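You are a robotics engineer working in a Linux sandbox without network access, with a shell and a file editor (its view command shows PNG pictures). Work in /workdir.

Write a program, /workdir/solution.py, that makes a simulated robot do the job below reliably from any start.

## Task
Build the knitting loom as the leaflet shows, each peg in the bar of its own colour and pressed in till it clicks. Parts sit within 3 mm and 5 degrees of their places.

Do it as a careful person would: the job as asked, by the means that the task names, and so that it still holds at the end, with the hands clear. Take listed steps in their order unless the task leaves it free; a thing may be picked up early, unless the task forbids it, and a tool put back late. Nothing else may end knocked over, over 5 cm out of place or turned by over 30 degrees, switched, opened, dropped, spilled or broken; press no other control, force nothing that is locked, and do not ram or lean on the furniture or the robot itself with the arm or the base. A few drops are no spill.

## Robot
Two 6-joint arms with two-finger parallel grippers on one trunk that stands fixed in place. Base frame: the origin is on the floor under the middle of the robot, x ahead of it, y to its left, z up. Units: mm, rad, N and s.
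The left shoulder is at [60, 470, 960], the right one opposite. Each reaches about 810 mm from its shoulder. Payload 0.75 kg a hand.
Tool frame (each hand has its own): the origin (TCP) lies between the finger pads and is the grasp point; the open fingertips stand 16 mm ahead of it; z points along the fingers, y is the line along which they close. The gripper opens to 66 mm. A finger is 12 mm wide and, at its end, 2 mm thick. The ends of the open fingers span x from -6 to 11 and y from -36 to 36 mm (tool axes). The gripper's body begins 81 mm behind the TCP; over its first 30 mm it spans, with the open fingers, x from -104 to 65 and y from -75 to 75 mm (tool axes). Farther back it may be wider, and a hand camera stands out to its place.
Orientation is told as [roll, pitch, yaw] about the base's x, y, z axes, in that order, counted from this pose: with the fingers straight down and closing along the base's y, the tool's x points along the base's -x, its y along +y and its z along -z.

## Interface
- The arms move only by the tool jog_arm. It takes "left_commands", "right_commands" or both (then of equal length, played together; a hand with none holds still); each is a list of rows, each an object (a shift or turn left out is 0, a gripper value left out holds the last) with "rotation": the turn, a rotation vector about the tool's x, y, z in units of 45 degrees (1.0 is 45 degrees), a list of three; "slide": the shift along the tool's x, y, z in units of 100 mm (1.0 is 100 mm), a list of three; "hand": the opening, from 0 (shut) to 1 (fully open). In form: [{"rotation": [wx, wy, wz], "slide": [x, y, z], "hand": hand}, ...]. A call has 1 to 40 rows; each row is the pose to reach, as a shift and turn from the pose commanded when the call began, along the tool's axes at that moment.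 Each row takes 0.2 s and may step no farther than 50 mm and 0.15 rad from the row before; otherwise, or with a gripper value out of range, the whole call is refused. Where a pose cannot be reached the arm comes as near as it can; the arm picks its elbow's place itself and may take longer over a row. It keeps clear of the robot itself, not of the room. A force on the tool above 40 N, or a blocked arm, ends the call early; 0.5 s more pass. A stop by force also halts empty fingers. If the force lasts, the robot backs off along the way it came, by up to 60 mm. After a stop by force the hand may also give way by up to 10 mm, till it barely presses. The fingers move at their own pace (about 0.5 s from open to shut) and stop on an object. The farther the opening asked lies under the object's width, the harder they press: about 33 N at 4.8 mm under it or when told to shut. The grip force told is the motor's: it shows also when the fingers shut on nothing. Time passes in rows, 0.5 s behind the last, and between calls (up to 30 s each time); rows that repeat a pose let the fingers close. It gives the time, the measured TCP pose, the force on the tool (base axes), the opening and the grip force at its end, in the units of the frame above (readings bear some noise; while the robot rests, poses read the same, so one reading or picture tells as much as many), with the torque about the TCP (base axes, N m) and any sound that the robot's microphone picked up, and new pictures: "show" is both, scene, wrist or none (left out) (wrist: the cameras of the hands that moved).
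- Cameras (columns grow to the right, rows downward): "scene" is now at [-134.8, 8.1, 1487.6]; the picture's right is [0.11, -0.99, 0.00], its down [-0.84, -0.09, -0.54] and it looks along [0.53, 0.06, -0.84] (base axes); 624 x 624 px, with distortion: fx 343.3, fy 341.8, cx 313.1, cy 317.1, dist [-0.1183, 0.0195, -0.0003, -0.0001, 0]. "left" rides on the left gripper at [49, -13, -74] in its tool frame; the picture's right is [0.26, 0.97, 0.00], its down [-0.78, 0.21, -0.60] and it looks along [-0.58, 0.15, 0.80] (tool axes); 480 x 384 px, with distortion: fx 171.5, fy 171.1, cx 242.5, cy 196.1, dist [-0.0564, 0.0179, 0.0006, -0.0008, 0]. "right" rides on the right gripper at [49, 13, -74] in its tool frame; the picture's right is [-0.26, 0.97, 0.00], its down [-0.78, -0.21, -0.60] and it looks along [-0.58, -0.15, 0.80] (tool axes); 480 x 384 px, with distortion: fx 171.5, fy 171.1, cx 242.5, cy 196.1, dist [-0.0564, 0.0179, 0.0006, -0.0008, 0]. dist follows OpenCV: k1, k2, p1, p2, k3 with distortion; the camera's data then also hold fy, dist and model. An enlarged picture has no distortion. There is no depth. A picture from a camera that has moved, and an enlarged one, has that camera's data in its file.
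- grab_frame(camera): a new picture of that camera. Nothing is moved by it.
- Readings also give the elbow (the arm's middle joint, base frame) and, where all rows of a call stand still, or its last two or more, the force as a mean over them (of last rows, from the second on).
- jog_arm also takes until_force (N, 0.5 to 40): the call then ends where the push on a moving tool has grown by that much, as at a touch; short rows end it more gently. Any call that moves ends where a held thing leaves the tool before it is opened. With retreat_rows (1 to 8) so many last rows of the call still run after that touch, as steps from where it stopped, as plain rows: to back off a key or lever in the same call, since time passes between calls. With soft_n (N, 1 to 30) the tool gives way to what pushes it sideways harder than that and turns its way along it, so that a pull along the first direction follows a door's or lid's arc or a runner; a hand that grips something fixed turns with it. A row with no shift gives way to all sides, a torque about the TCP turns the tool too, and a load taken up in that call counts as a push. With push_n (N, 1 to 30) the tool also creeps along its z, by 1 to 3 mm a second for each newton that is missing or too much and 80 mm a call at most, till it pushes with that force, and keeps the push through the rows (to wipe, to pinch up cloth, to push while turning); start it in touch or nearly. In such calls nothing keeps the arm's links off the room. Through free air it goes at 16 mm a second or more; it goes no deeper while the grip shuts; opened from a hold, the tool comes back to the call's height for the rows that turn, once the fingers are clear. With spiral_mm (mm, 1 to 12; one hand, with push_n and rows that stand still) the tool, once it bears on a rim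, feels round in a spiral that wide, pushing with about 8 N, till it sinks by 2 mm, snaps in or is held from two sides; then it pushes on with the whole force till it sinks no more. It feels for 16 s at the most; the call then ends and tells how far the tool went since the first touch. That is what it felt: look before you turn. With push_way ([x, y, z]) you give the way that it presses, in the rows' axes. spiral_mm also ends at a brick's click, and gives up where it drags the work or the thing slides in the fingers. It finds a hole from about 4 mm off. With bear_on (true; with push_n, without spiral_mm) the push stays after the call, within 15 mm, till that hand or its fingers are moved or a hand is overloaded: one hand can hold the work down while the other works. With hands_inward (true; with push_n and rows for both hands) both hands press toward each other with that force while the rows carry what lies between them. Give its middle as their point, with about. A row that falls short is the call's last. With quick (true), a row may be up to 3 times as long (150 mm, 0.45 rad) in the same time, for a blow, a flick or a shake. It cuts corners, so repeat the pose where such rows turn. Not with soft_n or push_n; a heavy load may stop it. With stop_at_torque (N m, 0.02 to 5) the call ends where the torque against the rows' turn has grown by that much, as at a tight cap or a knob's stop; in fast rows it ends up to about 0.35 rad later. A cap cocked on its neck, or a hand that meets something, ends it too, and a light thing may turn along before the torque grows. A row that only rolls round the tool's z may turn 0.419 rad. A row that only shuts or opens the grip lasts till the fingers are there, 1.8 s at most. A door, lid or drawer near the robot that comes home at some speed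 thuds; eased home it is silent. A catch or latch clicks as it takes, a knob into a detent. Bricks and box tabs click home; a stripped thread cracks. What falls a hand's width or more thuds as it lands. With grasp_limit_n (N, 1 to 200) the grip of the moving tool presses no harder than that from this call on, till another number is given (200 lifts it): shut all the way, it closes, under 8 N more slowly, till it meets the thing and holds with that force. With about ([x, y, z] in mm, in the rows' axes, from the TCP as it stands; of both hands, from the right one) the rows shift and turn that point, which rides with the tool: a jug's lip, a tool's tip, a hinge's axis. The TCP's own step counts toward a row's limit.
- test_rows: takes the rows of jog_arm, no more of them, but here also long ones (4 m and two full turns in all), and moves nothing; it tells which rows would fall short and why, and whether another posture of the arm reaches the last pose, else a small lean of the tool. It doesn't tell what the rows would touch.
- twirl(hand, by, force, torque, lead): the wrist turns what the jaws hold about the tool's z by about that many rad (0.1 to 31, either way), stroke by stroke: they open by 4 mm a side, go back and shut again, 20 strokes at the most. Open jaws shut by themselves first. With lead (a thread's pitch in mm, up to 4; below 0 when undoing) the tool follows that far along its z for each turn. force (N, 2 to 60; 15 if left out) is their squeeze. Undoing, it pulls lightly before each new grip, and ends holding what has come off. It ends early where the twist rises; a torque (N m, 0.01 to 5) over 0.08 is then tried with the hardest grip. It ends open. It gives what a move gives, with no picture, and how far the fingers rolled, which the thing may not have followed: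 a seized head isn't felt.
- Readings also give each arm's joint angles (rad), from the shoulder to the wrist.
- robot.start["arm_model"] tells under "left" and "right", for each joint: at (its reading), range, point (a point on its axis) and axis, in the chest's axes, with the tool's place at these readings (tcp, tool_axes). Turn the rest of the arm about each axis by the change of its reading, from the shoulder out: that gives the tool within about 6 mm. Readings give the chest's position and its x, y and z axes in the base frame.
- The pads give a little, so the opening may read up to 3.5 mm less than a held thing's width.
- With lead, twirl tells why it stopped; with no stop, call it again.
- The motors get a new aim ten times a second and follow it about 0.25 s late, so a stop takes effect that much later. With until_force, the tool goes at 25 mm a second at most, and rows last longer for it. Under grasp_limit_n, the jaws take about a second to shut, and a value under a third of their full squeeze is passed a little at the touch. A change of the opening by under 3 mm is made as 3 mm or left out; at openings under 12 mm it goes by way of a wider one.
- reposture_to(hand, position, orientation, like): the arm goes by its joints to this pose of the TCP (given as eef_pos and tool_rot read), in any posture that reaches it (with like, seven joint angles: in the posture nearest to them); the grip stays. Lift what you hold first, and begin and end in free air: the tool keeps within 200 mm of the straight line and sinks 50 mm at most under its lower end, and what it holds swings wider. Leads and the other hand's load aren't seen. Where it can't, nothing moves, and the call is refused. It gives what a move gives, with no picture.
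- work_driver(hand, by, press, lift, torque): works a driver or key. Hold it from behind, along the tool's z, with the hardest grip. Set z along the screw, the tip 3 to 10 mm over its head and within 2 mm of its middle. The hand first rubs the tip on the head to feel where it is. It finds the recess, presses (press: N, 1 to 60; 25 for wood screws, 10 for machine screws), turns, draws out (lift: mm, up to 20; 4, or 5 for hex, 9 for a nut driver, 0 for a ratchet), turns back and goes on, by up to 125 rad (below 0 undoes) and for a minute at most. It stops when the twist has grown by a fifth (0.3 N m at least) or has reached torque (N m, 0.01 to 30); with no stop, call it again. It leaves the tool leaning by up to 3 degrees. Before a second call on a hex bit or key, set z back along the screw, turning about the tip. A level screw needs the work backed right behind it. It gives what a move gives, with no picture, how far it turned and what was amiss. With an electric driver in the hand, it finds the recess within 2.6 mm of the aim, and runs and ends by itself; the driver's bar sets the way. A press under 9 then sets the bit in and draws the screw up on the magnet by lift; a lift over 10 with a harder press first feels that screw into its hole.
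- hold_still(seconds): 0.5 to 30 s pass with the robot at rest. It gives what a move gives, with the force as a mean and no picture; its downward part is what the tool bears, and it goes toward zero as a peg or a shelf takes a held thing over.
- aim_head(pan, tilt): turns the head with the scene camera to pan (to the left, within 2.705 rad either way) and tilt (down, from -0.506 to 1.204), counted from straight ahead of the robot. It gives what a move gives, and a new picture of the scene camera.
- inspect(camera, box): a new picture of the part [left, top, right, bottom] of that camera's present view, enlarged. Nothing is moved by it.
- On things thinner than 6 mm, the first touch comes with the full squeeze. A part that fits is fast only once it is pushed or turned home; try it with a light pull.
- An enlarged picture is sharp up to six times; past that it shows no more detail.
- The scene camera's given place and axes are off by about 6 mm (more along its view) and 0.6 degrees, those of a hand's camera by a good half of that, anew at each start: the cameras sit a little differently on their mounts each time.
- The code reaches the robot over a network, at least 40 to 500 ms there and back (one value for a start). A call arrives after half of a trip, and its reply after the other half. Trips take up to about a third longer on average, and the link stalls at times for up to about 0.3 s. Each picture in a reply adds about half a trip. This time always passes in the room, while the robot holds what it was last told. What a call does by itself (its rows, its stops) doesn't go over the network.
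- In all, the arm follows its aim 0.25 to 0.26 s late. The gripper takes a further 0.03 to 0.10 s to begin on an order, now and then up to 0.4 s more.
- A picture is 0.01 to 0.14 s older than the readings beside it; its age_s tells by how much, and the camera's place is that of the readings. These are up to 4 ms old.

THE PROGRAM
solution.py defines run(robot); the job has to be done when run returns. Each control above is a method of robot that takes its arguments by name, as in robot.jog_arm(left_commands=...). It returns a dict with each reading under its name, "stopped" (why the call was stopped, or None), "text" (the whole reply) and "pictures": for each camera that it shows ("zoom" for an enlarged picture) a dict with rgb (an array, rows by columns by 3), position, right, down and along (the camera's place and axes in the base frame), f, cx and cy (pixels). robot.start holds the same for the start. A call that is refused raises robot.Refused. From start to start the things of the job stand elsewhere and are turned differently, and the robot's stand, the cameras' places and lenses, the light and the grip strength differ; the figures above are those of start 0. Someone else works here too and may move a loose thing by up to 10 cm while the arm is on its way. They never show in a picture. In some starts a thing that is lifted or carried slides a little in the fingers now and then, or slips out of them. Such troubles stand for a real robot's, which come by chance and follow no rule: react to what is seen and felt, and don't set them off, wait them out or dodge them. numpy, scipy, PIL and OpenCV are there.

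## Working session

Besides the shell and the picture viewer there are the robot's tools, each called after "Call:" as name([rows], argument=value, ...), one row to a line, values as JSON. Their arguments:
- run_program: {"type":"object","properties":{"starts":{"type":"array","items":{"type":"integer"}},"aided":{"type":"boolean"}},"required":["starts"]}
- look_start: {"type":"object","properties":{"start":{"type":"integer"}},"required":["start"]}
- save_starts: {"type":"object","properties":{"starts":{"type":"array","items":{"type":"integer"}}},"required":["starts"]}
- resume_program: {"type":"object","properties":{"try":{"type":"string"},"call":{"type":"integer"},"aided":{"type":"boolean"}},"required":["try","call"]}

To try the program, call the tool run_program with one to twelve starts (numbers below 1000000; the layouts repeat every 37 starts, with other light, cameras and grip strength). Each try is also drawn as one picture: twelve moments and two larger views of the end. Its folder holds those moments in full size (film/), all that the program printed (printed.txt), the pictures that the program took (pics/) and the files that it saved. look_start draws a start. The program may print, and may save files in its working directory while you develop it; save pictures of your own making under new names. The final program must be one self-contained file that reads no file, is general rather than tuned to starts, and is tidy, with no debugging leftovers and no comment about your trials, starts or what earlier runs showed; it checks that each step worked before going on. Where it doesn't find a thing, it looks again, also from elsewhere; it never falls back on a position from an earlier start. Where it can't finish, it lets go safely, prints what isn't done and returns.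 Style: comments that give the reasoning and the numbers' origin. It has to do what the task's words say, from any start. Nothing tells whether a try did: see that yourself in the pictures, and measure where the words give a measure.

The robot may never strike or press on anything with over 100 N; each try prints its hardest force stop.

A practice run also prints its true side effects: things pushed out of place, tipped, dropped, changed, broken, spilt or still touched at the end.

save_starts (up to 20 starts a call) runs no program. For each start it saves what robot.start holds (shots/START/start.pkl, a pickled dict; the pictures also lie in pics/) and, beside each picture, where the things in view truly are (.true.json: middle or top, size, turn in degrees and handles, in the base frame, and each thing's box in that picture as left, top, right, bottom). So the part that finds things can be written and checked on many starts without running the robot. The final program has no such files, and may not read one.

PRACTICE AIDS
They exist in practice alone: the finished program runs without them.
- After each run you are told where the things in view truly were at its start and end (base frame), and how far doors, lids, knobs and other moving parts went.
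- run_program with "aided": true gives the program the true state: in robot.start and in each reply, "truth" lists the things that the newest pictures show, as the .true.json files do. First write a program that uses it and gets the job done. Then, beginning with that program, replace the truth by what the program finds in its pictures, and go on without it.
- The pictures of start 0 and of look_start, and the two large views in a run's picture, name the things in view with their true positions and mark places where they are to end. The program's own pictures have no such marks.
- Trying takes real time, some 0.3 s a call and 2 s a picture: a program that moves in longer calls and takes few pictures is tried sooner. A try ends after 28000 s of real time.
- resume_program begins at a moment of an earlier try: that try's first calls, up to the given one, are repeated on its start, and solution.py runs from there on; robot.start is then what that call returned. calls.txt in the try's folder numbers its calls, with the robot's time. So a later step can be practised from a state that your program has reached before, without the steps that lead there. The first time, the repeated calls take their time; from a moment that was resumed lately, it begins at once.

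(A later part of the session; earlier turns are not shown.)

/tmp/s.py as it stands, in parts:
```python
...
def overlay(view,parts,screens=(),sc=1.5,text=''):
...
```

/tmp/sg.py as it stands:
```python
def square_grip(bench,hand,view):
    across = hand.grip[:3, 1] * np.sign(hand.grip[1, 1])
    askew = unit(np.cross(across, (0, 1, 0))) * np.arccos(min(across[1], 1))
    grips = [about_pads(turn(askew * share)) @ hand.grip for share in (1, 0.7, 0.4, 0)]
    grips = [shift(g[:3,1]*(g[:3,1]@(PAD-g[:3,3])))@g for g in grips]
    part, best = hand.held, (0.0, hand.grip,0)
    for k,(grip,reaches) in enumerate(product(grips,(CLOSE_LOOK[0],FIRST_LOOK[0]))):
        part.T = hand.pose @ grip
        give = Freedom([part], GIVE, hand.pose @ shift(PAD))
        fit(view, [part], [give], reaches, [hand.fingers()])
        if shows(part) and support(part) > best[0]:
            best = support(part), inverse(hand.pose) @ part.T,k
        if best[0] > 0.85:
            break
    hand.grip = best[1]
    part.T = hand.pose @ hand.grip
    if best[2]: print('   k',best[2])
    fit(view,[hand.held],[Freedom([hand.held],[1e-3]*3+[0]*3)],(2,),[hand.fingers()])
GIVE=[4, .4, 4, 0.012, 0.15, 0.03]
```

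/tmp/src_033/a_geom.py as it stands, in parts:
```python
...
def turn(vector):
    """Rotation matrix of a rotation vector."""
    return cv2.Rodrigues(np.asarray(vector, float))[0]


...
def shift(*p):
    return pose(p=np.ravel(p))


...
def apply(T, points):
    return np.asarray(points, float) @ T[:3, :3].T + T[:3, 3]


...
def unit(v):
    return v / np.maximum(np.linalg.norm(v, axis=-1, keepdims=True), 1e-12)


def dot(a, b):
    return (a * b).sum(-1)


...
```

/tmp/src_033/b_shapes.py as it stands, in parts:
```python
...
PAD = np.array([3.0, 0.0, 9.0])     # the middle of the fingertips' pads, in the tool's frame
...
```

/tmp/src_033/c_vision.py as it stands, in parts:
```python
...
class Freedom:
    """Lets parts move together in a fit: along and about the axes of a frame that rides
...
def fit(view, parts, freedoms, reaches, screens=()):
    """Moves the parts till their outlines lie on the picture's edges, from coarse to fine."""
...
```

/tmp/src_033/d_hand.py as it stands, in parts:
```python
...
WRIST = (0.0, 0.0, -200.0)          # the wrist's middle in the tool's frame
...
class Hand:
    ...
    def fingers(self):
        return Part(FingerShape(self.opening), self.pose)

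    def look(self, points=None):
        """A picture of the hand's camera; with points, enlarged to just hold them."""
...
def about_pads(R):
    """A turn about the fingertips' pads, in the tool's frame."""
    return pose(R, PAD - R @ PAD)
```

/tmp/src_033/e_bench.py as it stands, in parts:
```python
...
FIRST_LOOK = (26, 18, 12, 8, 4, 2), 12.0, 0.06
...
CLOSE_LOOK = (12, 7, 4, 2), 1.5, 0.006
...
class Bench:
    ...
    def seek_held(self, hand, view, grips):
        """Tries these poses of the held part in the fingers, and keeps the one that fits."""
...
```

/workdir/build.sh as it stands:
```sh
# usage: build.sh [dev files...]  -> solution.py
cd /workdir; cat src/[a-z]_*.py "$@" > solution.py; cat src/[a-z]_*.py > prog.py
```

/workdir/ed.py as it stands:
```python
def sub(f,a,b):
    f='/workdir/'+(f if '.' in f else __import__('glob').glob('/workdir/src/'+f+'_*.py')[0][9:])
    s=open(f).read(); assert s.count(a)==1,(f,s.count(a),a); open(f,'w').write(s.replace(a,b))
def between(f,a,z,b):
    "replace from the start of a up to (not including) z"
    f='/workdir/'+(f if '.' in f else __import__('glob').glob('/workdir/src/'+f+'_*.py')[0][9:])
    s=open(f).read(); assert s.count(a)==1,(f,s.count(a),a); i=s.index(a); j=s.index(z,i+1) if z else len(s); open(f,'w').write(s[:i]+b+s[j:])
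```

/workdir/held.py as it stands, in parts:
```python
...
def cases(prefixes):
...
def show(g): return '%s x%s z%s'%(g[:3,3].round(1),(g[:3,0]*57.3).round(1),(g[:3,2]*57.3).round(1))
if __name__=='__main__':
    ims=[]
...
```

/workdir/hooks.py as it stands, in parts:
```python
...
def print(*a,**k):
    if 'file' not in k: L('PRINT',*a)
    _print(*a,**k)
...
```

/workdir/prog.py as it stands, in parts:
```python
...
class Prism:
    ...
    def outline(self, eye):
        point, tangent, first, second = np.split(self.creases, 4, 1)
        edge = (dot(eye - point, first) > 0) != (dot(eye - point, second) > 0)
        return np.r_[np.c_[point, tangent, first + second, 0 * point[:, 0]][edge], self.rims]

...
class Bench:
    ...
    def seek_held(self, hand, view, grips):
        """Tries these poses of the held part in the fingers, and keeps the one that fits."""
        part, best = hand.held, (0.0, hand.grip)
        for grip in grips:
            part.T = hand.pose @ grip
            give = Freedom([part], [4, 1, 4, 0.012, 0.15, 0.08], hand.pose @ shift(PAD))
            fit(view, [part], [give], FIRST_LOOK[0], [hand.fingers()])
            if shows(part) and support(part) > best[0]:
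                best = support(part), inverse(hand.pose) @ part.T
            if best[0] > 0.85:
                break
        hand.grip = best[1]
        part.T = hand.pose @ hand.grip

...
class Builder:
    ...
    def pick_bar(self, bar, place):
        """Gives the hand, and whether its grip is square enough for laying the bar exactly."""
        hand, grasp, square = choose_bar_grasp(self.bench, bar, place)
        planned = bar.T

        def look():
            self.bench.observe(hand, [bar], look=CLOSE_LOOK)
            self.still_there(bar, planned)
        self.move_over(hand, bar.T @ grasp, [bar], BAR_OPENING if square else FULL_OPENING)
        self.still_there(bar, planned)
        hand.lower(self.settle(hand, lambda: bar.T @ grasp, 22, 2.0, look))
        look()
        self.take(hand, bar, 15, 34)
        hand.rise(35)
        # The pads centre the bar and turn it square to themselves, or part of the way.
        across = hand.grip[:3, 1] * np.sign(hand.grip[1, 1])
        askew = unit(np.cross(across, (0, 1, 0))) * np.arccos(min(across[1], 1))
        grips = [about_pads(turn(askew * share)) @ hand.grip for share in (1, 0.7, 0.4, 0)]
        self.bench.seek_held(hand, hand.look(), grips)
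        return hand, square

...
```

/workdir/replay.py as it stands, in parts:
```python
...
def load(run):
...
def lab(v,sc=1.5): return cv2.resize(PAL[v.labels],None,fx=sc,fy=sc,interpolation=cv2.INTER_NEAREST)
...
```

View /workdir/m.png

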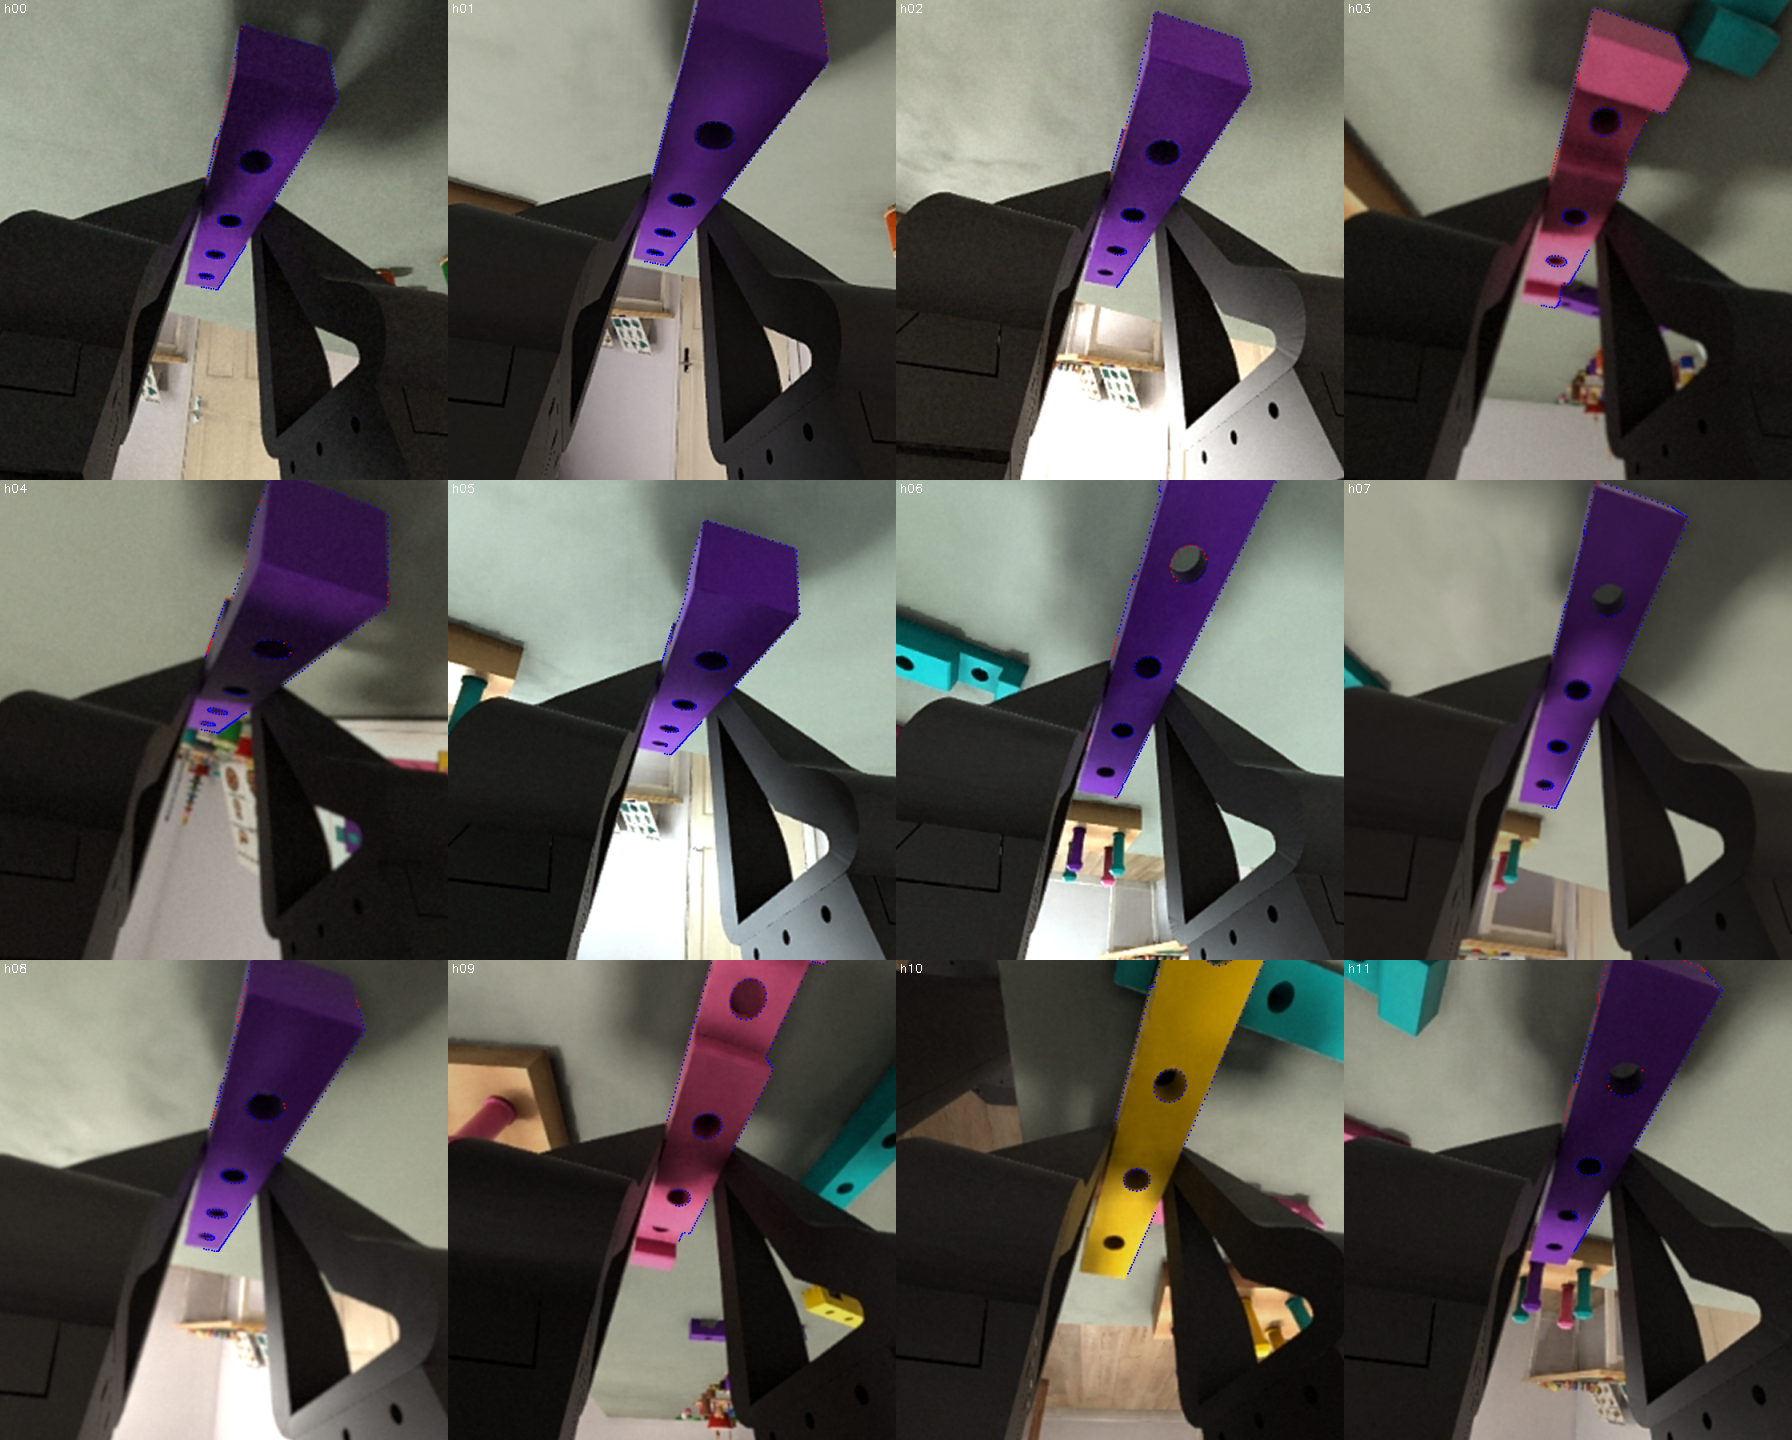

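```bash
cd /workdir && python3 - <<'EOF'
from ed import *
sub('b','''        edge = (dot(eye - point, first) > 0) != (dot(eye - point, second) > 0)
        return np.r_[np.c_[point, tangent, first + second''','''        facing = np.array([dot(unit(eye - point), normal) for normal in (first, second)])
        # A face seen at under 4 degrees mirrors the table, and its far edge is lost.
        edge = (facing.min(0) <= 0) & (facing.max(0) > 0.07)
        return np.r_[np.c_[point, tangent, first + second''')
EOF
sh build.sh dbg.py hooks.py; rm -f /tmp/h??.png; time python3 held.py 033 032 031; cat reg.py
```

```text
start12 250 purple bar 0.98 w 19.3 start [-1.8  1.  24.3] x[-51.7   0.3  24.8] z[-24.8  -0.6 -51.7] new [-1.6  0.1 23.8] x[-51.5   0.3  25. ] z[-25.    0.2 -51.5] old [-1.8  0.7 24.4] x[-51.6   0.1  24.8] z[-24.8  -2.2 -51.6] 0.0s
_start2 43 purple bar 0.98 w 19.4 start [-3.6  3.4 23.6] x[-51.7   0.   24.8] z[-24.8   0.1 -51.7] new [-3.8  0.2 23.4] x[-51.6   1.3  24.8] z[-24.8   1.1 -51.6] old [-4.3  1.2 24.4] x[-51.8   1.1  24.5] z[-24.6  -2.3 -51.7] 0.0s
_start0 38 purple bar 0.99 w 18.7 start [10.4  1.2 20. ] x[ 42.7  29.7 -24. ] z[-30.9   5.6 -47.9] new [ 8.1 -0.1 20.3] x[ 47.9  -0.3 -31.5] z[-31.5   0.2 -47.9] old [ 7.7  0.3 21. ] x[ 48.   -0.2 -31.3] z[-31.3  -0.6 -48. ] 0.0s
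start11 61 purple bar 0.97 w 19.2 start [-3.8  3.4 22. ] x[-51.7  -0.3  24.6] z[-24.6  -0.5 -51.7] new [-3.9 -0.1 22. ] x[-51.7   0.8  24.7] z[-24.7   0.1 -51.7] old [-2.7  1.9 26.1] x[-50.8   1.8  26.5] z[-26.5   0.6 -50.8] 0.0s
   k 1
start38 76 purple bar 0.99 w 19.2 start [ 0.6 -5.8 25.2] x[ 42.4  29.9 -24.3] z[-31.2   5.4 -47.8] new [-2.   0.2 25.1] x[ 47.9  -0.8 -31.4] z[-31.4   0.3 -47.9] old [-2.9  1.1 27.1] x[ 48.5  -0.1 -30.4] z[-30.4   0.3 -48.5] 0.0s
   k 1
start38 84 purple bar 0.84 w 18.9 start [ 4.6  1.  18.9] x[56.7  0.2 -8.4] z[ -8.4  -0.2 -56.7] new [ 4.9  0.1 18.6] x[56.7  0.4 -8.5] z[ -8.6   0.5 -56.7] old [ 6.1  1.7 22.1] x[56.5 -0.  -9.5] z[ -9.5  -0.5 -56.5] 0.1s
start40 54 purple bar 0.99 w 19.3 start [10.1  0.3 16.6] x[ 40.8  30.1 -26.7] z[-31.4   0.1 -47.9] new [11.8 -0.2 14.5] x[ 47.6  -0.5 -31.9] z[-31.9   0.6 -47.6] old [11.6  0.2 15. ] x[ 47.9  -0.1 -31.5] z[-31.5   0.1 -47.9] 0.0s
start40 62 purple bar 0.98 w 19.3 start [-6.9  1.1 21.4] x[56.7 -0.3 -8.1] z[ -8.1  -0.6 -56.7] new [-7.2  0.1 21. ] x[56.7 -0.3 -8.2] z[ -8.2   0.1 -56.7] old [-8.   0.6 22. ] x[56.8 -0.1 -7.6] z[ -7.6  -0.5 -56.8] 0.0s
_start5 106 purple bar 0.94 w 19.2 start [-4.1  4.4 22.8] x[-51.8  -0.1  24.5] z[-24.4  -0.7 -51.8] new [-3.8  0.2 22.3] x[-51.7   1.1  24.7] z[-24.7   0.6 -51.7] old [-4.6  0.7 23.4] x[-52.    0.8  24.1] z[-24.1  -0.  -52. ] 0.0s
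   k 1
start53 93 yellow bar 0.98 w 19.1 start [12.3  2.1 18.8] x[57.3  0.2  0.6] z[  0.6  -0.3 -57.3] new [13.8  0.1 16.5] x[57.3  0.5  0.5] z[  0.5   0.3 -57.3] old [12.7  0.8 18.5] x[57.3 -0.4 -1.9] z[ -1.9   0.3 -57.3] 0.0s
   k 7
start53 118 purple bar 0.65 w 19.1 start [-5.5  2.8 21.1] x[-54.8   0.2  16.7] z[-16.7  -0.3 -54.8] new [-6.   0.3 21. ] x[-55.    0.4  16. ] z[-16.   -0.2 -55. ] old [-3.8  2.8 26.5] x[-53.3   2.6  20.8] z[-20.8   0.1 -53.4] 0.2s
# regression of match() on recorded pictures: reg.py RUNPREFIX EVERY
exec(open('/workdir/replay.py').read())
from multiprocessing import Pool
cv2.setNumThreads(1)
def one(a):
    run,i,s=a
    b,eye,v,focus,look=before(s); t=time.time(); ok=b.match(eye,v,focus,look); t=time.time()-t
    kind=[('held ' if p is eye.held else '')+p.name.split()[-1]+(' z' if 'zoom' in s['pic'] else ' w') for p in focus]
    out=[(k,seen(*b.group(p)),support(*b.group(p)),run[-10:],i+1,p.name) for k,p in zip(kind,focus)]
    fp=[]
    if ok:   # the same part pushed 4 mm aside must not pass
        parts=b.standing()+([eye.held] if eye.held else [])
        for k,p in zip(kind,focus):
            T=p.T; p.T=shift(3,3,0)@T; fit(v,parts,[Freedom([p],[.01]*6)],(2,),[eye.fingers()]); fp.append((k,support(p) if seen(p)>=20 else 0)); p.T=T
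    return out,fp,t
jobs=[]
for d in sorted(glob.glob('/workdir/runs/'+sys.argv[1]+'*')):
    S=load(d); jobs+=[(d,i,s) for i,s in enumerate(S) if s['pre']['side'] and i%int(sys.argv[2])==0]
R=Pool(2).map(one,jobs)
rows=[r for o,_,_ in R for r in o]; fps=[r for _,f,_ in R for r in f]; print('time',np.mean([t for _,_,t in R]))
for k in sorted({r[0] for r in rows}):
    a=np.array([r[1:3] for r in rows if r[0]==k]); print(k.ljust(12),len(a),'seen',np.percentile(a[:,0],[0,5,50]),'support',np.percentile(a[:,1],[0,2,10,50]),'false',np.percentile([f[1] for f in fps if f[0]==k]+[0],[50,95,100]))
print(*['%s %d %.2f %s:%d %s'%r for r in sorted(rows,key=lambda r:r[2])[:10]],sep='\n')
real	0m11.720s
user	0m11.340s
sys	0m0.232s
```

```bash
cd /workdir && cat > /tmp/one.py <<'EOF'
import sys; sys.argv=['x']
exec(open('/workdir/held.py').read().replace("__name__=='__main__'","False"))
for name,i,bench,hand,view,old in cases(['033_start53']):
    if i==118:
        square_grip(bench,hand,view)
        a=overlay(view,[hand.held],[hand.fingers()],4,'')[200:1200,500:1400]; b=lab(view,4)[200:1200,500:1400]
        cv2.imwrite('m.png',np.hstack([a,b])); print(hand.held.tally, hand.camera[:3,3]-0)
EOF
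python3 /tmp/one.py; grep find_fingers runs/033*/log.txt | cut -c1-120
```

```text
   k 7
[[[77.85 17.86]
  [17.86 50.15]]

 [[69.03 23.07]
  [23.07 39.97]]] [ 44.63 -15.83 -73.97]
runs/033_start0/log.txt:      find_fingers True [ 2.32  0.23 -2.23] gain [0.89 0.9  0.92] (1.1s)
runs/033_start0/log.txt:      find_fingers True [-1.64  3.67  4.72] gain [0.88 0.86 0.87] (1.1s)
runs/033_start10/log.txt:      find_fingers False [0. 0. 0.] gain [1. 1. 1.] (0.8s)
runs/033_start10/log.txt:      find_fingers True [ 3.37 -2.65 -3.2 ] gain [1.17 1.26 1.32] (0.6s)
runs/033_start10/log.txt:      find_fingers True [-2.95 -2.51  0.64] gain [1.32 1.5  1.69] (0.7s)
runs/033_start11/log.txt:      find_fingers False [0. 0. 0.] gain [1. 1. 1.] (0.9s)
runs/033_start11/log.txt:      find_fingers True [ 1.61 -3.69 -5.67] gain [1.29 1.4  1.49] (1.1s)
runs/033_start11/log.txt:      find_fingers False [0. 0. 0.] gain [1. 1. 1.] (1.1s)
runs/033_start11/log.txt:      find_fingers True [1.3  1.34 3.86] gain [1.08 1.19 1.3 ] (0.8s)
runs/033_start12/log.txt:      find_fingers False [0. 0. 0.] gain [1. 1. 1.] (0.9s)
runs/033_start12/log.txt:      find_fingers True [-2.69  1.8  -3.94] gain [0.98 1.05 1.12] (0.6s)
runs/033_start12/log.txt:      find_fingers True [-2.41  0.32  1.44] gain [0.84 0.9  0.94] (0.8s)
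runs/033_start14/log.txt:      find_fingers False [0. 0. 0.] gain [1. 1. 1.] (0.7s)
runs/033_start14/log.txt:      find_fingers True [-0.18 -3.39 -6.69] gain [0.95 0.99 1.05] (0.7s)
runs/033_start14/log.txt:      find_fingers True [ 1.61  0.18 -4.34] gain [0.91 0.94 1.  ] (0.8s)
runs/033_start17/log.txt:      find_fingers False [0. 0. 0.] gain [1. 1. 1.] (0.7s)
runs/033_start17/log.txt:      find_fingers True [ 2.87 -1.21 -3.64] gain [0.85 0.88 0.9 ] (0.9s)
runs/033_start17/log.txt:      find_fingers True [ 0.65 -2.46 -3.22] gain [0.8  0.86 0.9 ] (0.7s)
runs/033_start19/log.txt:      find_fingers False [0. 0. 0.] gain [1. 1. 1.] (1.2s)
runs/033_start19/log.txt:      find_fingers True [ 3.49  2.73 -0.15] gain [0.84 0.86 0.86] (0.9s)
runs/033_start19/log.txt:      find_fingers True [  2.13   3.29 -11.26] gain [0.67 0.7  0.71] (0.7s)
runs/033_start38/log.txt:      find_fingers True [ 3.92 -2.68 -2.92] gain [1.32 1.5  1.63] (0.7s)
runs/033_start38/log.txt:      find_fingers True [-3.51  0.41  2.71] gain [1.2  1.29 1.44] (0.8s)
runs/033_start40/log.txt:      find_fingers True [ 0.41  0.31 -0.95] gain [0.7  0.73 0.77] (0.8s)
runs/033_start40/log.txt:      find_fingers True [ 0.85  0.54 -4.78] gain [0.81 0.83 0.86] (1.0s)
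runs/033_start44/log.txt:      find_fingers True [-3.65  2.86 -0.86] gain [1.22 1.27 1.37] (0.9s)
runs/033_start44/log.txt:      find_fingers True [-0.89  2.27  0.18] gain [1.14 1.18 1.26] (1.4s)
runs/033_start5/log.txt:      find_fingers False [0. 0. 0.] gain [1. 1. 1.] (1.1s)
runs/033_start5/log.txt:      find_fingers True [-2.81 -0.74  0.36] gain [1.21 1.24 1.21] (0.9s)
runs/033_start5/log.txt:      find_fingers True [-2.77  2.33 -7.5 ] gain [1.02 1.01 1.  ] (2.4s)
runs/033_start53/log.txt:      find_fingers True [-3.89 -2.05 -0.51] gain [0.93 0.95 0.94] (0.9s)
runs/033_start53/log.txt:      find_fingers True [-0.57 -1.53 -7.72] gain [0.97 0.99 0.99] (0.7s)
```

View /workdir/m.png

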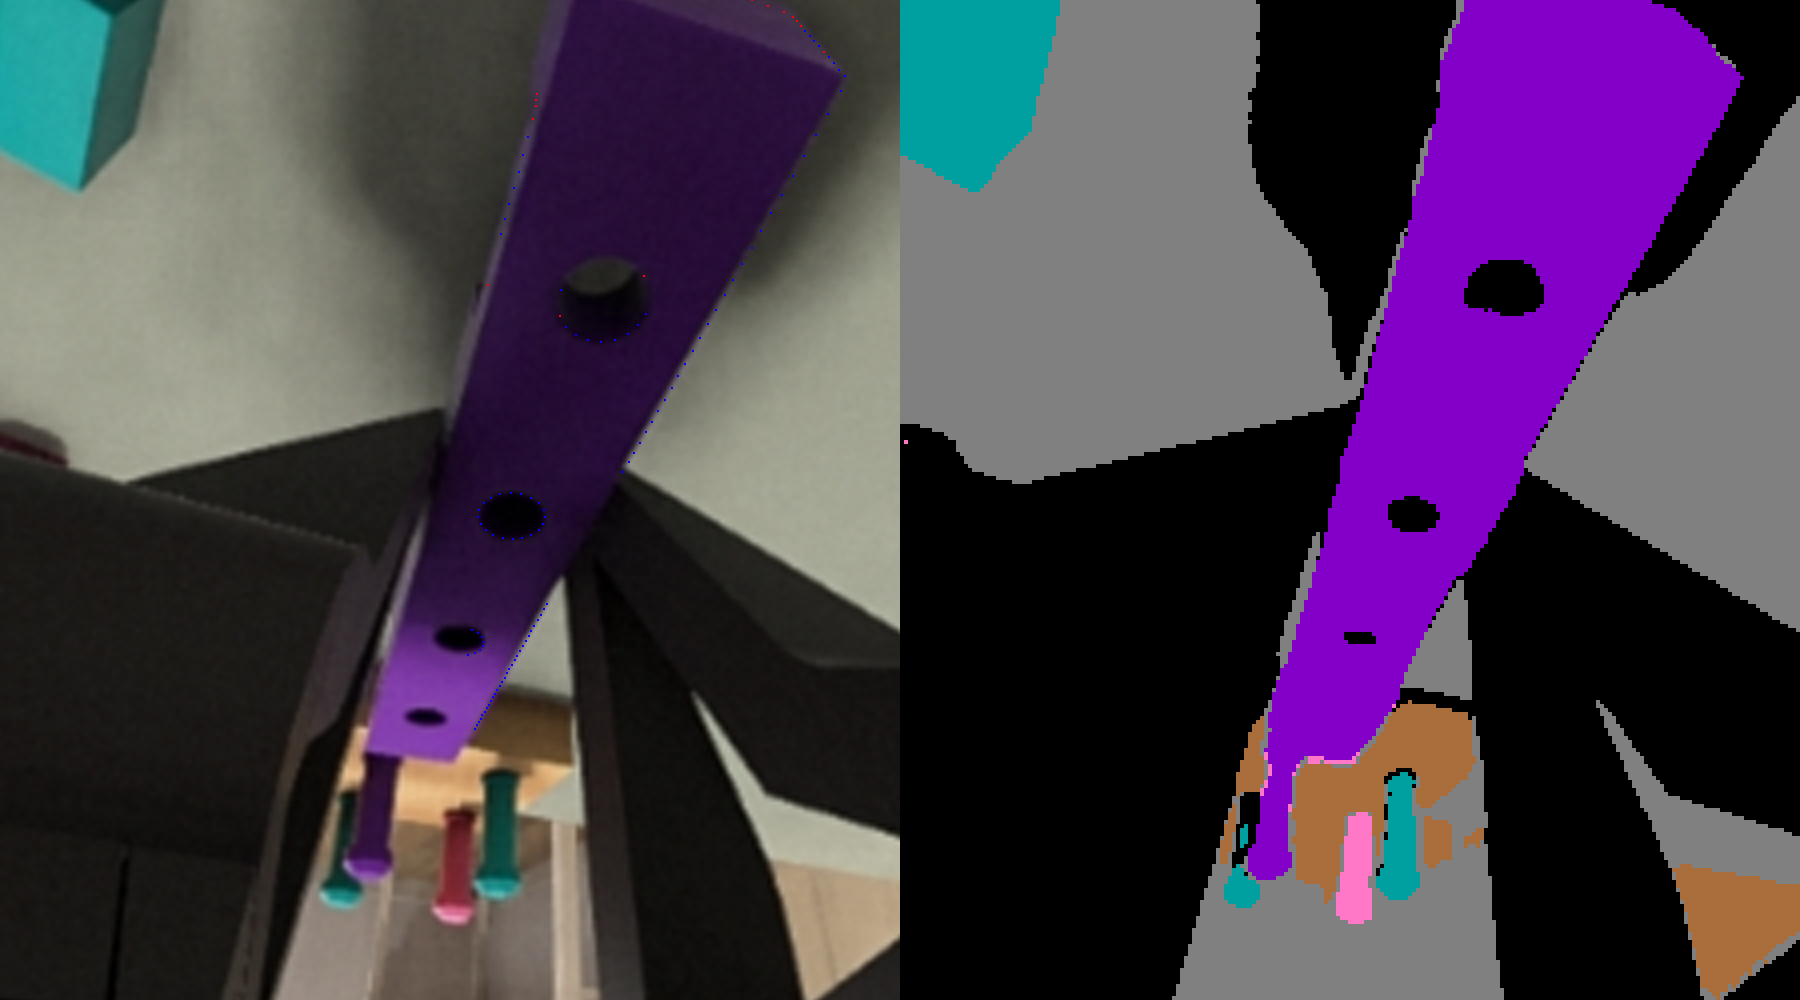

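```bash
cd /workdir && python3 - <<'EOF'
from ed import *
sub('e','''        for grip in grips:
            part.T = hand.pose @ grip
            give = Freedom([part], [4, 1, 4, 0.012, 0.15, 0.08], hand.pose @ shift(PAD))
            fit(view, [part], [give], FIRST_LOOK[0], [hand.fingers()])
''','''        for grip, look in product(grips, (CLOSE_LOOK, FIRST_LOOK)):
            part.T = hand.pose @ grip
            give = Freedom([part], [4, 0.4, 4, 0.012, 0.15, 0.03], hand.pose @ shift(PAD))
            fit(view, [part], [give], look[0], [hand.fingers()])
''')
sub('g','''        grips = [about_pads(turn(askew * share)) @ hand.grip for share in (1, 0.7, 0.4, 0)]
        self.bench.seek_held(hand, hand.look(), grips)
''','''        centred = shift(across * (across @ (PAD - hand.grip[:3, 3]))) @ hand.grip
        self.bench.seek_held(hand, hand.look(), [about_pads(turn(askew * share)) @ centred
                                                 for share in (1, 0.7, 0.4, 0)])
''')
EOF
grep -n "does not find" runs/033_start11/log.txt; n=$(grep -n "does not find" runs/033_start11/log.txt | head -1 | cut -d: -f1); sed -n "$((n-62)),$((n+25))p" runs/033_start11/log.txt | cut -c1-175
```

```text
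452:PRINT Looking again: the teal peg does not find its hole.
      locate [ 8.9 -8.2  0.3  0.7 -0.1 -0.2] (2.6s)
 v177 c487 r wide w OK [10.2 -9.2  0.6  0.7  0.2 -0.2] racka 738:0.90  
 v178 c489 r close z OK [10.1 -9.4  0.2  0.8  0.1 -0.2] tealpegp 140:0.87  
      miss 0.32 h24.8 a0.1 F[2. 2. 3.] w20.8 lag[-1.  -2.2 -8.6] 
 v179 c491 r close z OK [10.3 -9.4  0.   0.7  0.  -0.2] tealpegp 140:0.83  
 v180 c494 r close z OK [10.2 -9.4  0.   0.7  0.  -0.2] tealpegp 102:0.98  grip [20.5  0.1 34. ] [-28.   0. -50.]
set_peg c494 t898 right (1, 1, 15.0, 45.0)
 v181 c497 r wide w OK [ 9.7 -9.7  1.1  1.2  0.4  0.1] tealbarb 653:0.88 tealpegp 99:0.80  grip [20.7 -0.2 34. ] [-28.   1. -50.]
 v182 c499 r close z OK [ 9.7 -9.9  1.1  1.1  0.4  0.1] tealbarb 509:0.95 tealpegp 96:0.98  grip [20.7  0.  33.5] [-28.   0. -50.]
      miss 1.11 h37.2 a0.2 F[4. 7. 2.] w8.8 lag[-0.3  0.2 -1. ] 
 v183 c501 r close z OK [  9.7 -10.    1.    1.1   0.5   0.1] tealbarb 472:0.95 tealpegp 98:0.91  grip [20.8  0.  33.1] [-28.   0. -50.]
      miss 0.96 h21.1 a0.4 F[4. 8. 2.] w8.8 lag[-0.5 -0.5 -1.9] 
 v184 c503 r close z OK [ 9.9 -9.8  1.1  1.1  0.5  0.1] tealbarb 484:0.95 tealpegp 100:0.91  grip [20.9  0.1 33. ] [-28.   0. -50.]
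      miss 3.20 h24.9 a0.9 F[3. 6. 4.] w8.8 lag[-1.3 -1.2 -4.8] 
 v185 c505 r close z OK [ 9.8 -9.8  1.1  1.1  0.5  0.1] tealbarb 467:0.96 tealpegp 102:0.92  grip [20.8  0.  33.1] [-28.   1. -50.]
      miss 0.43 h19.9 a0.2 F[2. 6. 2.] w8.8 lag[-1.2 -1.3 -5.3] 
 v186 c507 r close z OK [  9.7 -10.    1.1   1.3   0.5   0.1] tealbarb 446:0.93  grip [20.7 -0.1 33.2] [-28.   1. -50.]
      miss 2.54 h15.5 a0.9 F[ -7. -12.  10.] w8.8 lag[-1.2 -1.3 -5.3] 
 v187 c510 r close z OK [  9.7 -10.    1.1   1.3   0.7   0.1] tealbarb 417:0.92 tealpegp 95:0.91  grip [20.7 -0.  33.3] [-28.   1. -50.]
      miss 1.26 h13.3 a0.2 F[5. 9. 1.] w8.8 lag[-1.  -0.9 -2.5] 
 v188 c512 r close z OK [  9.8 -10.    1.1   1.3   0.7   0.1] tealbarb 432:0.94 tealpegp 103:0.93  grip [20.7 -0.1 33.6] [-28.   1. -50.]
      miss 1.39 h16.8 a0.5 F[4. 8. 2.] w8.8 lag[-0.9 -0.2 -1.5] 
 v189 c514 r close z OK [ 9.8 -9.7  1.   1.1  0.6  0.1] tealbarb 474:0.94 tealpegp 97:0.93  grip [20.9 -0.  33.1] [-28.   1. -50.]
      miss 1.06 h21.2 a0.2 F[4. 7. 1.] w8.8 lag[-1.2 -0.5 -2.5] 
 v190 c516 r close z OK [ 9.9 -9.7  1.3  1.1  0.6  0.1] tealbarb 459:0.94 tealpegp 103:0.93  grip [20.7 -0.1 33.5] [-28.   1. -50.]
      miss 0.72 h19.3 a0.6 F[3. 6. 2.] w8.8 lag[-0.6 -0.4 -2.6] 
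 v191 c518 r close z OK [ 9.9 -9.9  1.4  1.3  0.6  0.1] tealbarb 452:0.93  grip [20.7 -0.1 33.6] [-28.   1. -50.]
      miss 2.10 h15.3 a1.3 F[ -7. -12.   8.] w8.8 lag[-0.6 -0.4 -2.6] 
 v192 c521 r close z OK [ 9.7 -9.9  1.2  1.3  0.6  0.1] tealbarb 473:0.91 tealpegp 104:0.86  grip [20.6 -0.1 33.6] [-28.   1. -50.]
      miss 0.85 h19.7 a0.2 F[3. 8. 2.] w8.8 lag[-0.7 -0.9 -3. ] 
 v193 c523 r close z OK [ 9.8 -9.9  1.1  1.3  0.6  0.1] tealbarb 477:0.93 tealpegp 88:0.92  grip [20.8  0.  33.1] [-28.   1. -50.]
      miss 1.06 h21.7 a0.3 F[2. 5. 3.] w8.8 lag[-1.2 -1.3 -4.3] 
 v194 c525 r close z OK [  9.8 -10.    1.2   1.3   0.7   0.1] tealbarb 482:0.90 tealpegp 88:0.92  grip [20.9  0.1 32.8] [-28.   0. -50.]
      miss 1.38 h23.3 a0.3 F[3. 4. 3.] w8.8 lag[-1.1 -2.  -6.3] 
 v195 c527 r close z OK [ 9.9 -9.9  1.1  1.3  0.7  0.1] tealbarb 439:0.90 tealpegp 104:0.85  grip [20.8  0.1 33. ] [-28.   0. -50.]
      miss 1.39 h15.0 a0.3 F[4. 8. 2.] w8.8 lag[-1.1 -1.3 -4.4] 
 v196 c529 r close z OK [ 9.7 -9.4  1.1  1.1  0.7  0.1] tealbarb 455:0.93 tealpegp 103:0.90  grip [20.7  0.  33.2] [-28.   1. -50.]
      miss 1.62 h17.4 a0.3 F[4. 6. 2.] w8.8 lag[-0.6 -0.8 -3.6] 
 v197 c531 r close z OK [ 9.7 -9.5  1.1  1.1  0.7  0.1] tealbarb 476:0.93 tealpegp 100:0.84  grip [20.8  0.  33.1] [-28.   0. -50.]
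      miss 0.79 h20.5 a0.2 F[3. 6. 2.] w8.8 lag[-0.4 -1.3 -4.4] 
 v198 c533 r close z OK [ 9.6 -9.7  1.3  1.2  0.6  0.1] tealbarb 455:0.94  grip [20.8  0.  33.4] [-28.   1. -50.]
      miss 2.90 h15.4 a0.8 F[-1. -2.  8.] w8.8 lag[-0.4 -1.3 -4.4] 
 v199 c536 r close z OK [ 9.6 -9.6  1.3  1.2  0.6  0.1] tealbarb 490:0.90 tealpegp 97:0.92  grip [20.8  0.1 33. ] [-28.   0. -50.]
      miss 1.22 h22.0 a0.4 F[1. 4. 3.] w8.8 lag[-0.5 -1.8 -5.7] 
 v200 c538 r close z OK [ 9.6 -9.7  1.   1.2  0.6  0.1] tealbarb 447:0.93 tealpegp 102:0.91  grip [20.7  0.  33.2] [-28.   1. -50.]
      miss 0.97 h17.2 a0.2 F[2. 7. 2.] w8.8 lag[-0.8 -1.4 -5.1] 
 v201 c540 r close z OK [ 9.6 -9.7  1.1  1.2  0.6  0.1] tealbarb 437:0.93 tealpegp 103:0.93  grip [20.6 -0.1 33.5] [-28.   1. -50.]
      miss 0.83 h16.3 a0.2 F[3. 7. 2.] w8.8 lag[-0.2 -1.3 -3.8] 
 v202 c542 r close z OK [  9.5 -10.4   1.3   1.    0.8   0.1] tealbarb 411:0.90  grip [20.  -0.  34.1] [-28.   1. -50.]
      miss 0.31 h12.1 a0.5 F[1. 0. 4.] w8.8 lag[-0.2 -1.3 -3.8] 
 v203 c545 r close z OK [  9.2 -10.5   1.3   1.    0.7   0.1] tealbarb 460:0.90 tealpegp 101:0.94  grip [20.6 -0.1 33.7] [-28.   1. -50.]
      miss 1.92 h18.6 a0.3 F[3. 7. 2.] w8.8 lag[-1.1 -0.9 -3.5] 
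 v204 c547 r close z OK [  9.3 -10.4   1.3   0.9   0.7   0.1] tealbarb 418:0.93 tealpegp 91:0.88  grip [20.4 -0.1 33.8] [-27.   1. -50.]
      miss 1.33 h13.4 a0.2 F[ 6. 10.  1.] w8.8 lag[-0.7 -0.3 -0.7] 
 v205 c549 r close z OK [  9.7 -10.1   1.3   1.1   0.6   0.1] tealbarb 399:0.93 tealpegp 80:0.87  grip [20.4 -0.2 33.7] [-27.   1. -50.]
      miss 0.90 h12.0 a0.6 F[ 8. 15. -0.] w8.8 lag[0.1 0.6 2.9] 
 v206 c551 r close z OK [ 9.8 -9.8  1.3  1.2  0.6  0.1] tealbarb 502:0.94 tealpegp 101:0.92  grip [20.8  0.  33.1] [-28.   1. -50.]
      miss 2.71 h27.6 a0.4 F[3. 7. 2.] w8.8 lag[-0.8 -0.2 -1.2] 
 v207 c553 r close z OK [ 9.9 -9.9  1.2  1.2  0.7  0.1] tealbarb 453:0.93 tealpegp 102:0.93  grip [20.6 -0.1 33.5] [-28.   1. -50.]
      miss 0.84 h16.9 a0.2 F[5. 8. 0.] w8.8 lag[-0.1 -0.6 -0.4] 
 v208 c555 r close z OK [  9.7 -10.1   1.2   1.4   0.7   0.1] tealbarb 453:0.93  grip [20.5 -0.2 33.6] [-28.   1. -50.]
      miss 2.70 h15.4 a0.9 F[5. 8. 7.] w8.8 lag[-0.1 -0.6 -0.4] 
PRINT Looking again: the teal peg does not find its hole.
survey c556 t1015
 v209 c559 h wide z OK [-1.  -4.6  5.  -0.9  0.5  0.1] tealbarb 1349:0.89 racka 1204:0.82  
 v210 c560 h close z OK [-0.7 -4.4  4.6 -1.   0.6  0.1] tealbarb 1285:0.88 racka 439:0.72  
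      check_pegs 0.3/0.91 0.2/0.92 0.4/0.71 -0.2/0.85 
set_peg c560 t1022 right (1, 1, 15.0, 45.0)
      locate [ 8.  -5.2 -0.   0.1  0.8  0.1] (2.9s)
 v211 c565 r wide w OK [ 8.4 -7.5  0.2  0.5  0.9  0. ] tealbarb 631:0.94 tealpegp 102:0.97  grip [20.8 -0.2 33.7] [-28.   1. -50.]
 v212 c567 r close z OK [ 8.3 -7.7 -0.   0.4  0.8  0. ] tealbarb 450:0.95 tealpegp 96:0.71  grip [20.8  0.  33.3] [-28.   0. -50.]
      miss 0.62 h31.8 a0.2 F[3. 7. 2.] w8.8 lag[-0.4 -2.3 -6. ] 
 v213 c569 r close z OK [ 8.2 -7.8  0.   0.5  0.9  0. ] tealbarb 394:0.96 tealpegp 96:0.98  grip [20.8  0.  33.1] [-28.   0. -50.]
      miss 0.57 h20.3 a0.4 F[2. 6. 2.] w8.8 lag[-0.4 -2.4 -6.5] 
 v214 c571 r close z OK [ 7.6 -8.6  0.2  0.3  0.9  0. ] tealbarb 351:0.97  grip [19.9  0.3 33.8] [-28.   0. -50.]
      miss 0.45 h11.0 a0.9 F[2. 1. 6.] w8.8 lag[-0.4 -2.4 -6.5] 
   TEXT 572 jog_arm heard: snap
      press 16 snap F[ -4.9 -17.2  19. ] (7.5s)
pick_peg c575 t1057 (1, 1, -15.0, 45.0)
      choose_peg right [509.82 -45.8 ] yaw 0.31 off -0.45 tilt 0.65 
 v215 c578 r wide w OK [ 8.1 -9.9 -0.   0.6  0.6 -0.3] racka 435:0.88  
 v216 c580 r close z OK [ 8.2 -9.7 -0.8  0.7  0.3 -0.4] tealpegp 125:0.98  
      miss 1.32 h25.5 a0.2 F[2. 2. 4.] w20.8 lag[-1.7 -3.2 -8.7] 
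 v217 c582 r close z OK [ 8.2 -9.6 -0.7  0.5  0.1 -0.4] tealpegp 123:0.98  
      miss 1.76 h23.8 a0.2 F[2. 3. 3.] w20.8 lag[-2.2 -3.6 -7.7] 
 v218 c584 r close z OK [ 8.2 -9.6 -1.   0.5 -0.1 -0.4] tealpegp 124:0.98  
      miss 1.83 h25.8 a0.2 F[2. 3. 3.] w20.8 lag[-1.4 -3.9 -7.7] 
 v219 c586 r close z OK [ 8.2 -9.6 -0.8  0.5 -0.2 -0.4] tealpegp 127:0.98  
```

```bash
cd /workdir && cat > pegstat.py <<'EOF'
exec(open('/workdir/replay.py').read())
import re
rows=[]
for d in sorted(sum([glob.glob('/workdir/runs/'+a+'*') for a in sys.argv[1:]],[])):
    S=load(d); cur=None; out=[]
    for l in open(d+'/log.txt'):
        if l.startswith(('set_peg','pick_peg','survey','pick_bar','lay_bar','END')):
            if cur: out.append(cur)
            cur=dict(kind=l.split()[0],v=[],miss=[]) if l.startswith(('set_peg','pick_peg')) else None
        elif cur and l.startswith(' v'): cur['v'].append(int(l[2:5]))
        elif cur and 'miss' in l: cur['miss'].append(l)
    txt=[]
    for c in out:
        if c['kind']!='set_peg' or not c['v']: continue
        s=S[c['v'][-1]-1]; sh=np.array([60,470*(1 if s['pre']['side']=='left' else -1),960]); span=np.linalg.norm(apply(s['pre']['eye']['reading'],WRIST)-sh)
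        tries=sum(len(S[v-1]['pre']['focus'])==1 for v in c['v'])
        rows.append((span,len(c['miss']),tries)); txt.append('%s%d:%d/%d'%(s['pre']['side'][0],span,len(c['miss']),tries))
    print(d[-7:],*txt)
r=np.array(rows)
for a,b in((0,480),(480,510),(510,530),(530,550),(550,570),(570,620)):
    k=(r[:,0]>=a)&(r[:,0]<b)
    if k.any(): print(a,b,k.sum(),r[k,1:].mean(0),r[k,1:].max(0))
EOF
python3 pegstat.py 033 032
```

```text
start12 l384:4/1 r538:4/1 r498:4/1 r474:5/1 r558:4/1 r538:4/1 r510:8/2 r490:3/1 r535:3/1 r550:4/1 r511:4/1 r520:3/1
_start2 l366:4/1 r528:6/1 r513:3/1 r469:4/1 r564:4/1 r544:4/1 r487:5/1 r487:6/2 r534:4/1 r549:4/1 r529:3/1 r509:3/1
_start0 l389:3/1 l469:4/1 r512:3/1 r463:3/1 r544:4/1 r525:3/1 r507:3/1 r489:4/1 r542:3/1 r536:4/1 r502:3/1 r501:4/1
start10 l418:5/1 l345:3/1 l477:4/1 l420:4/1 l388:3/1 r546:4/1 r512:4/1 r519:4/1 r556:7/2 r547:3/1 r544:3/1 r517:4/1
start11 l424:4/1 l346:5/1 l472:4/1 l395:5/1 r584:27/5 r587:3/1 r555:5/1 r515:6/1 r508:4/1 r562:4/1 r548:7/1 r535:3/1 r529:6/1
start12 l387:5/1 r529:4/1 r499:5/1 r472:5/1 r545:3/1 r545:4/1 r491:3/1 r486:3/1 r531:4/1 r551:3/1 r515:5/1 r509:5/1
start14 l443:3/1 r534:4/1 r469:5/1 r464:4/1 r542:3/1 r537:4/1 r471:4/1 r471:5/1 r534:5/1 r532:3/1 r509:3/1 r506:3/1
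start17 r557:3/1 r545:3/1 r494:3/1 r482:3/1 r573:4/1 r545:3/1 r488:3/1 r470:3/1 r537:6/1 r553:3/1 r529:3/1 r519:3/1
start19 r560:3/1 r553:3/1 r490:3/1 r485:4/1 r547:3/1 r558:3/1 r476:3/1 r494:4/1 r538:3/1 r537:6/2 r535:3/1 r524:3/1
start38 l426:3/1 l359:3/1 l482:5/1 l416:3/1 r552:5/1 r547:3/1 r489:4/1 r482:4/1 r537:3/1 r533:4/1 r528:4/1 r500:5/1
start40 r543:6/1 r538:5/1 r471:6/1 r466:4/1 r544:4/1 r518:3/1 r486:4/1 r448:3/1 r536:5/1 r532:6/1 r495:4/1 r498:3/1
start44 l396:4/1 r528:3/1 r509:3/1 r463:4/1 r541:3/1 r554:3/1 r485:3/1 r513:4/1 r553:4/1 r552:3/1 r531:3/1 r508:3/1
_start5 l405:3/1 r516:3/1 r490:5/1 r450:4/1 r540:3/1 r541:3/1 r483:5/1 r482:6/1 r534:3/1 r530:3/1 r517:3/1 r490:3/1
start53 l422:6/1 r521:4/1 r487:3/1 r449:6/1 r540:7/1 r538:4/1 r485:3/1 r509:8/3 r541:6/1 r528:3/1 r523:5/1 r494:4/1
0 480 37 [4.05 1.  ] [6. 1.]
480 510 40 [3.9  1.07] [8. 3.]
510 530 27 [3.96 1.04] [8. 2.]
530 550 46 [3.96 1.02] [7. 2.]
550 570 16 [3.81 1.06] [7. 2.]
570 620 3 [11.33  2.33] [27.  5.]
```

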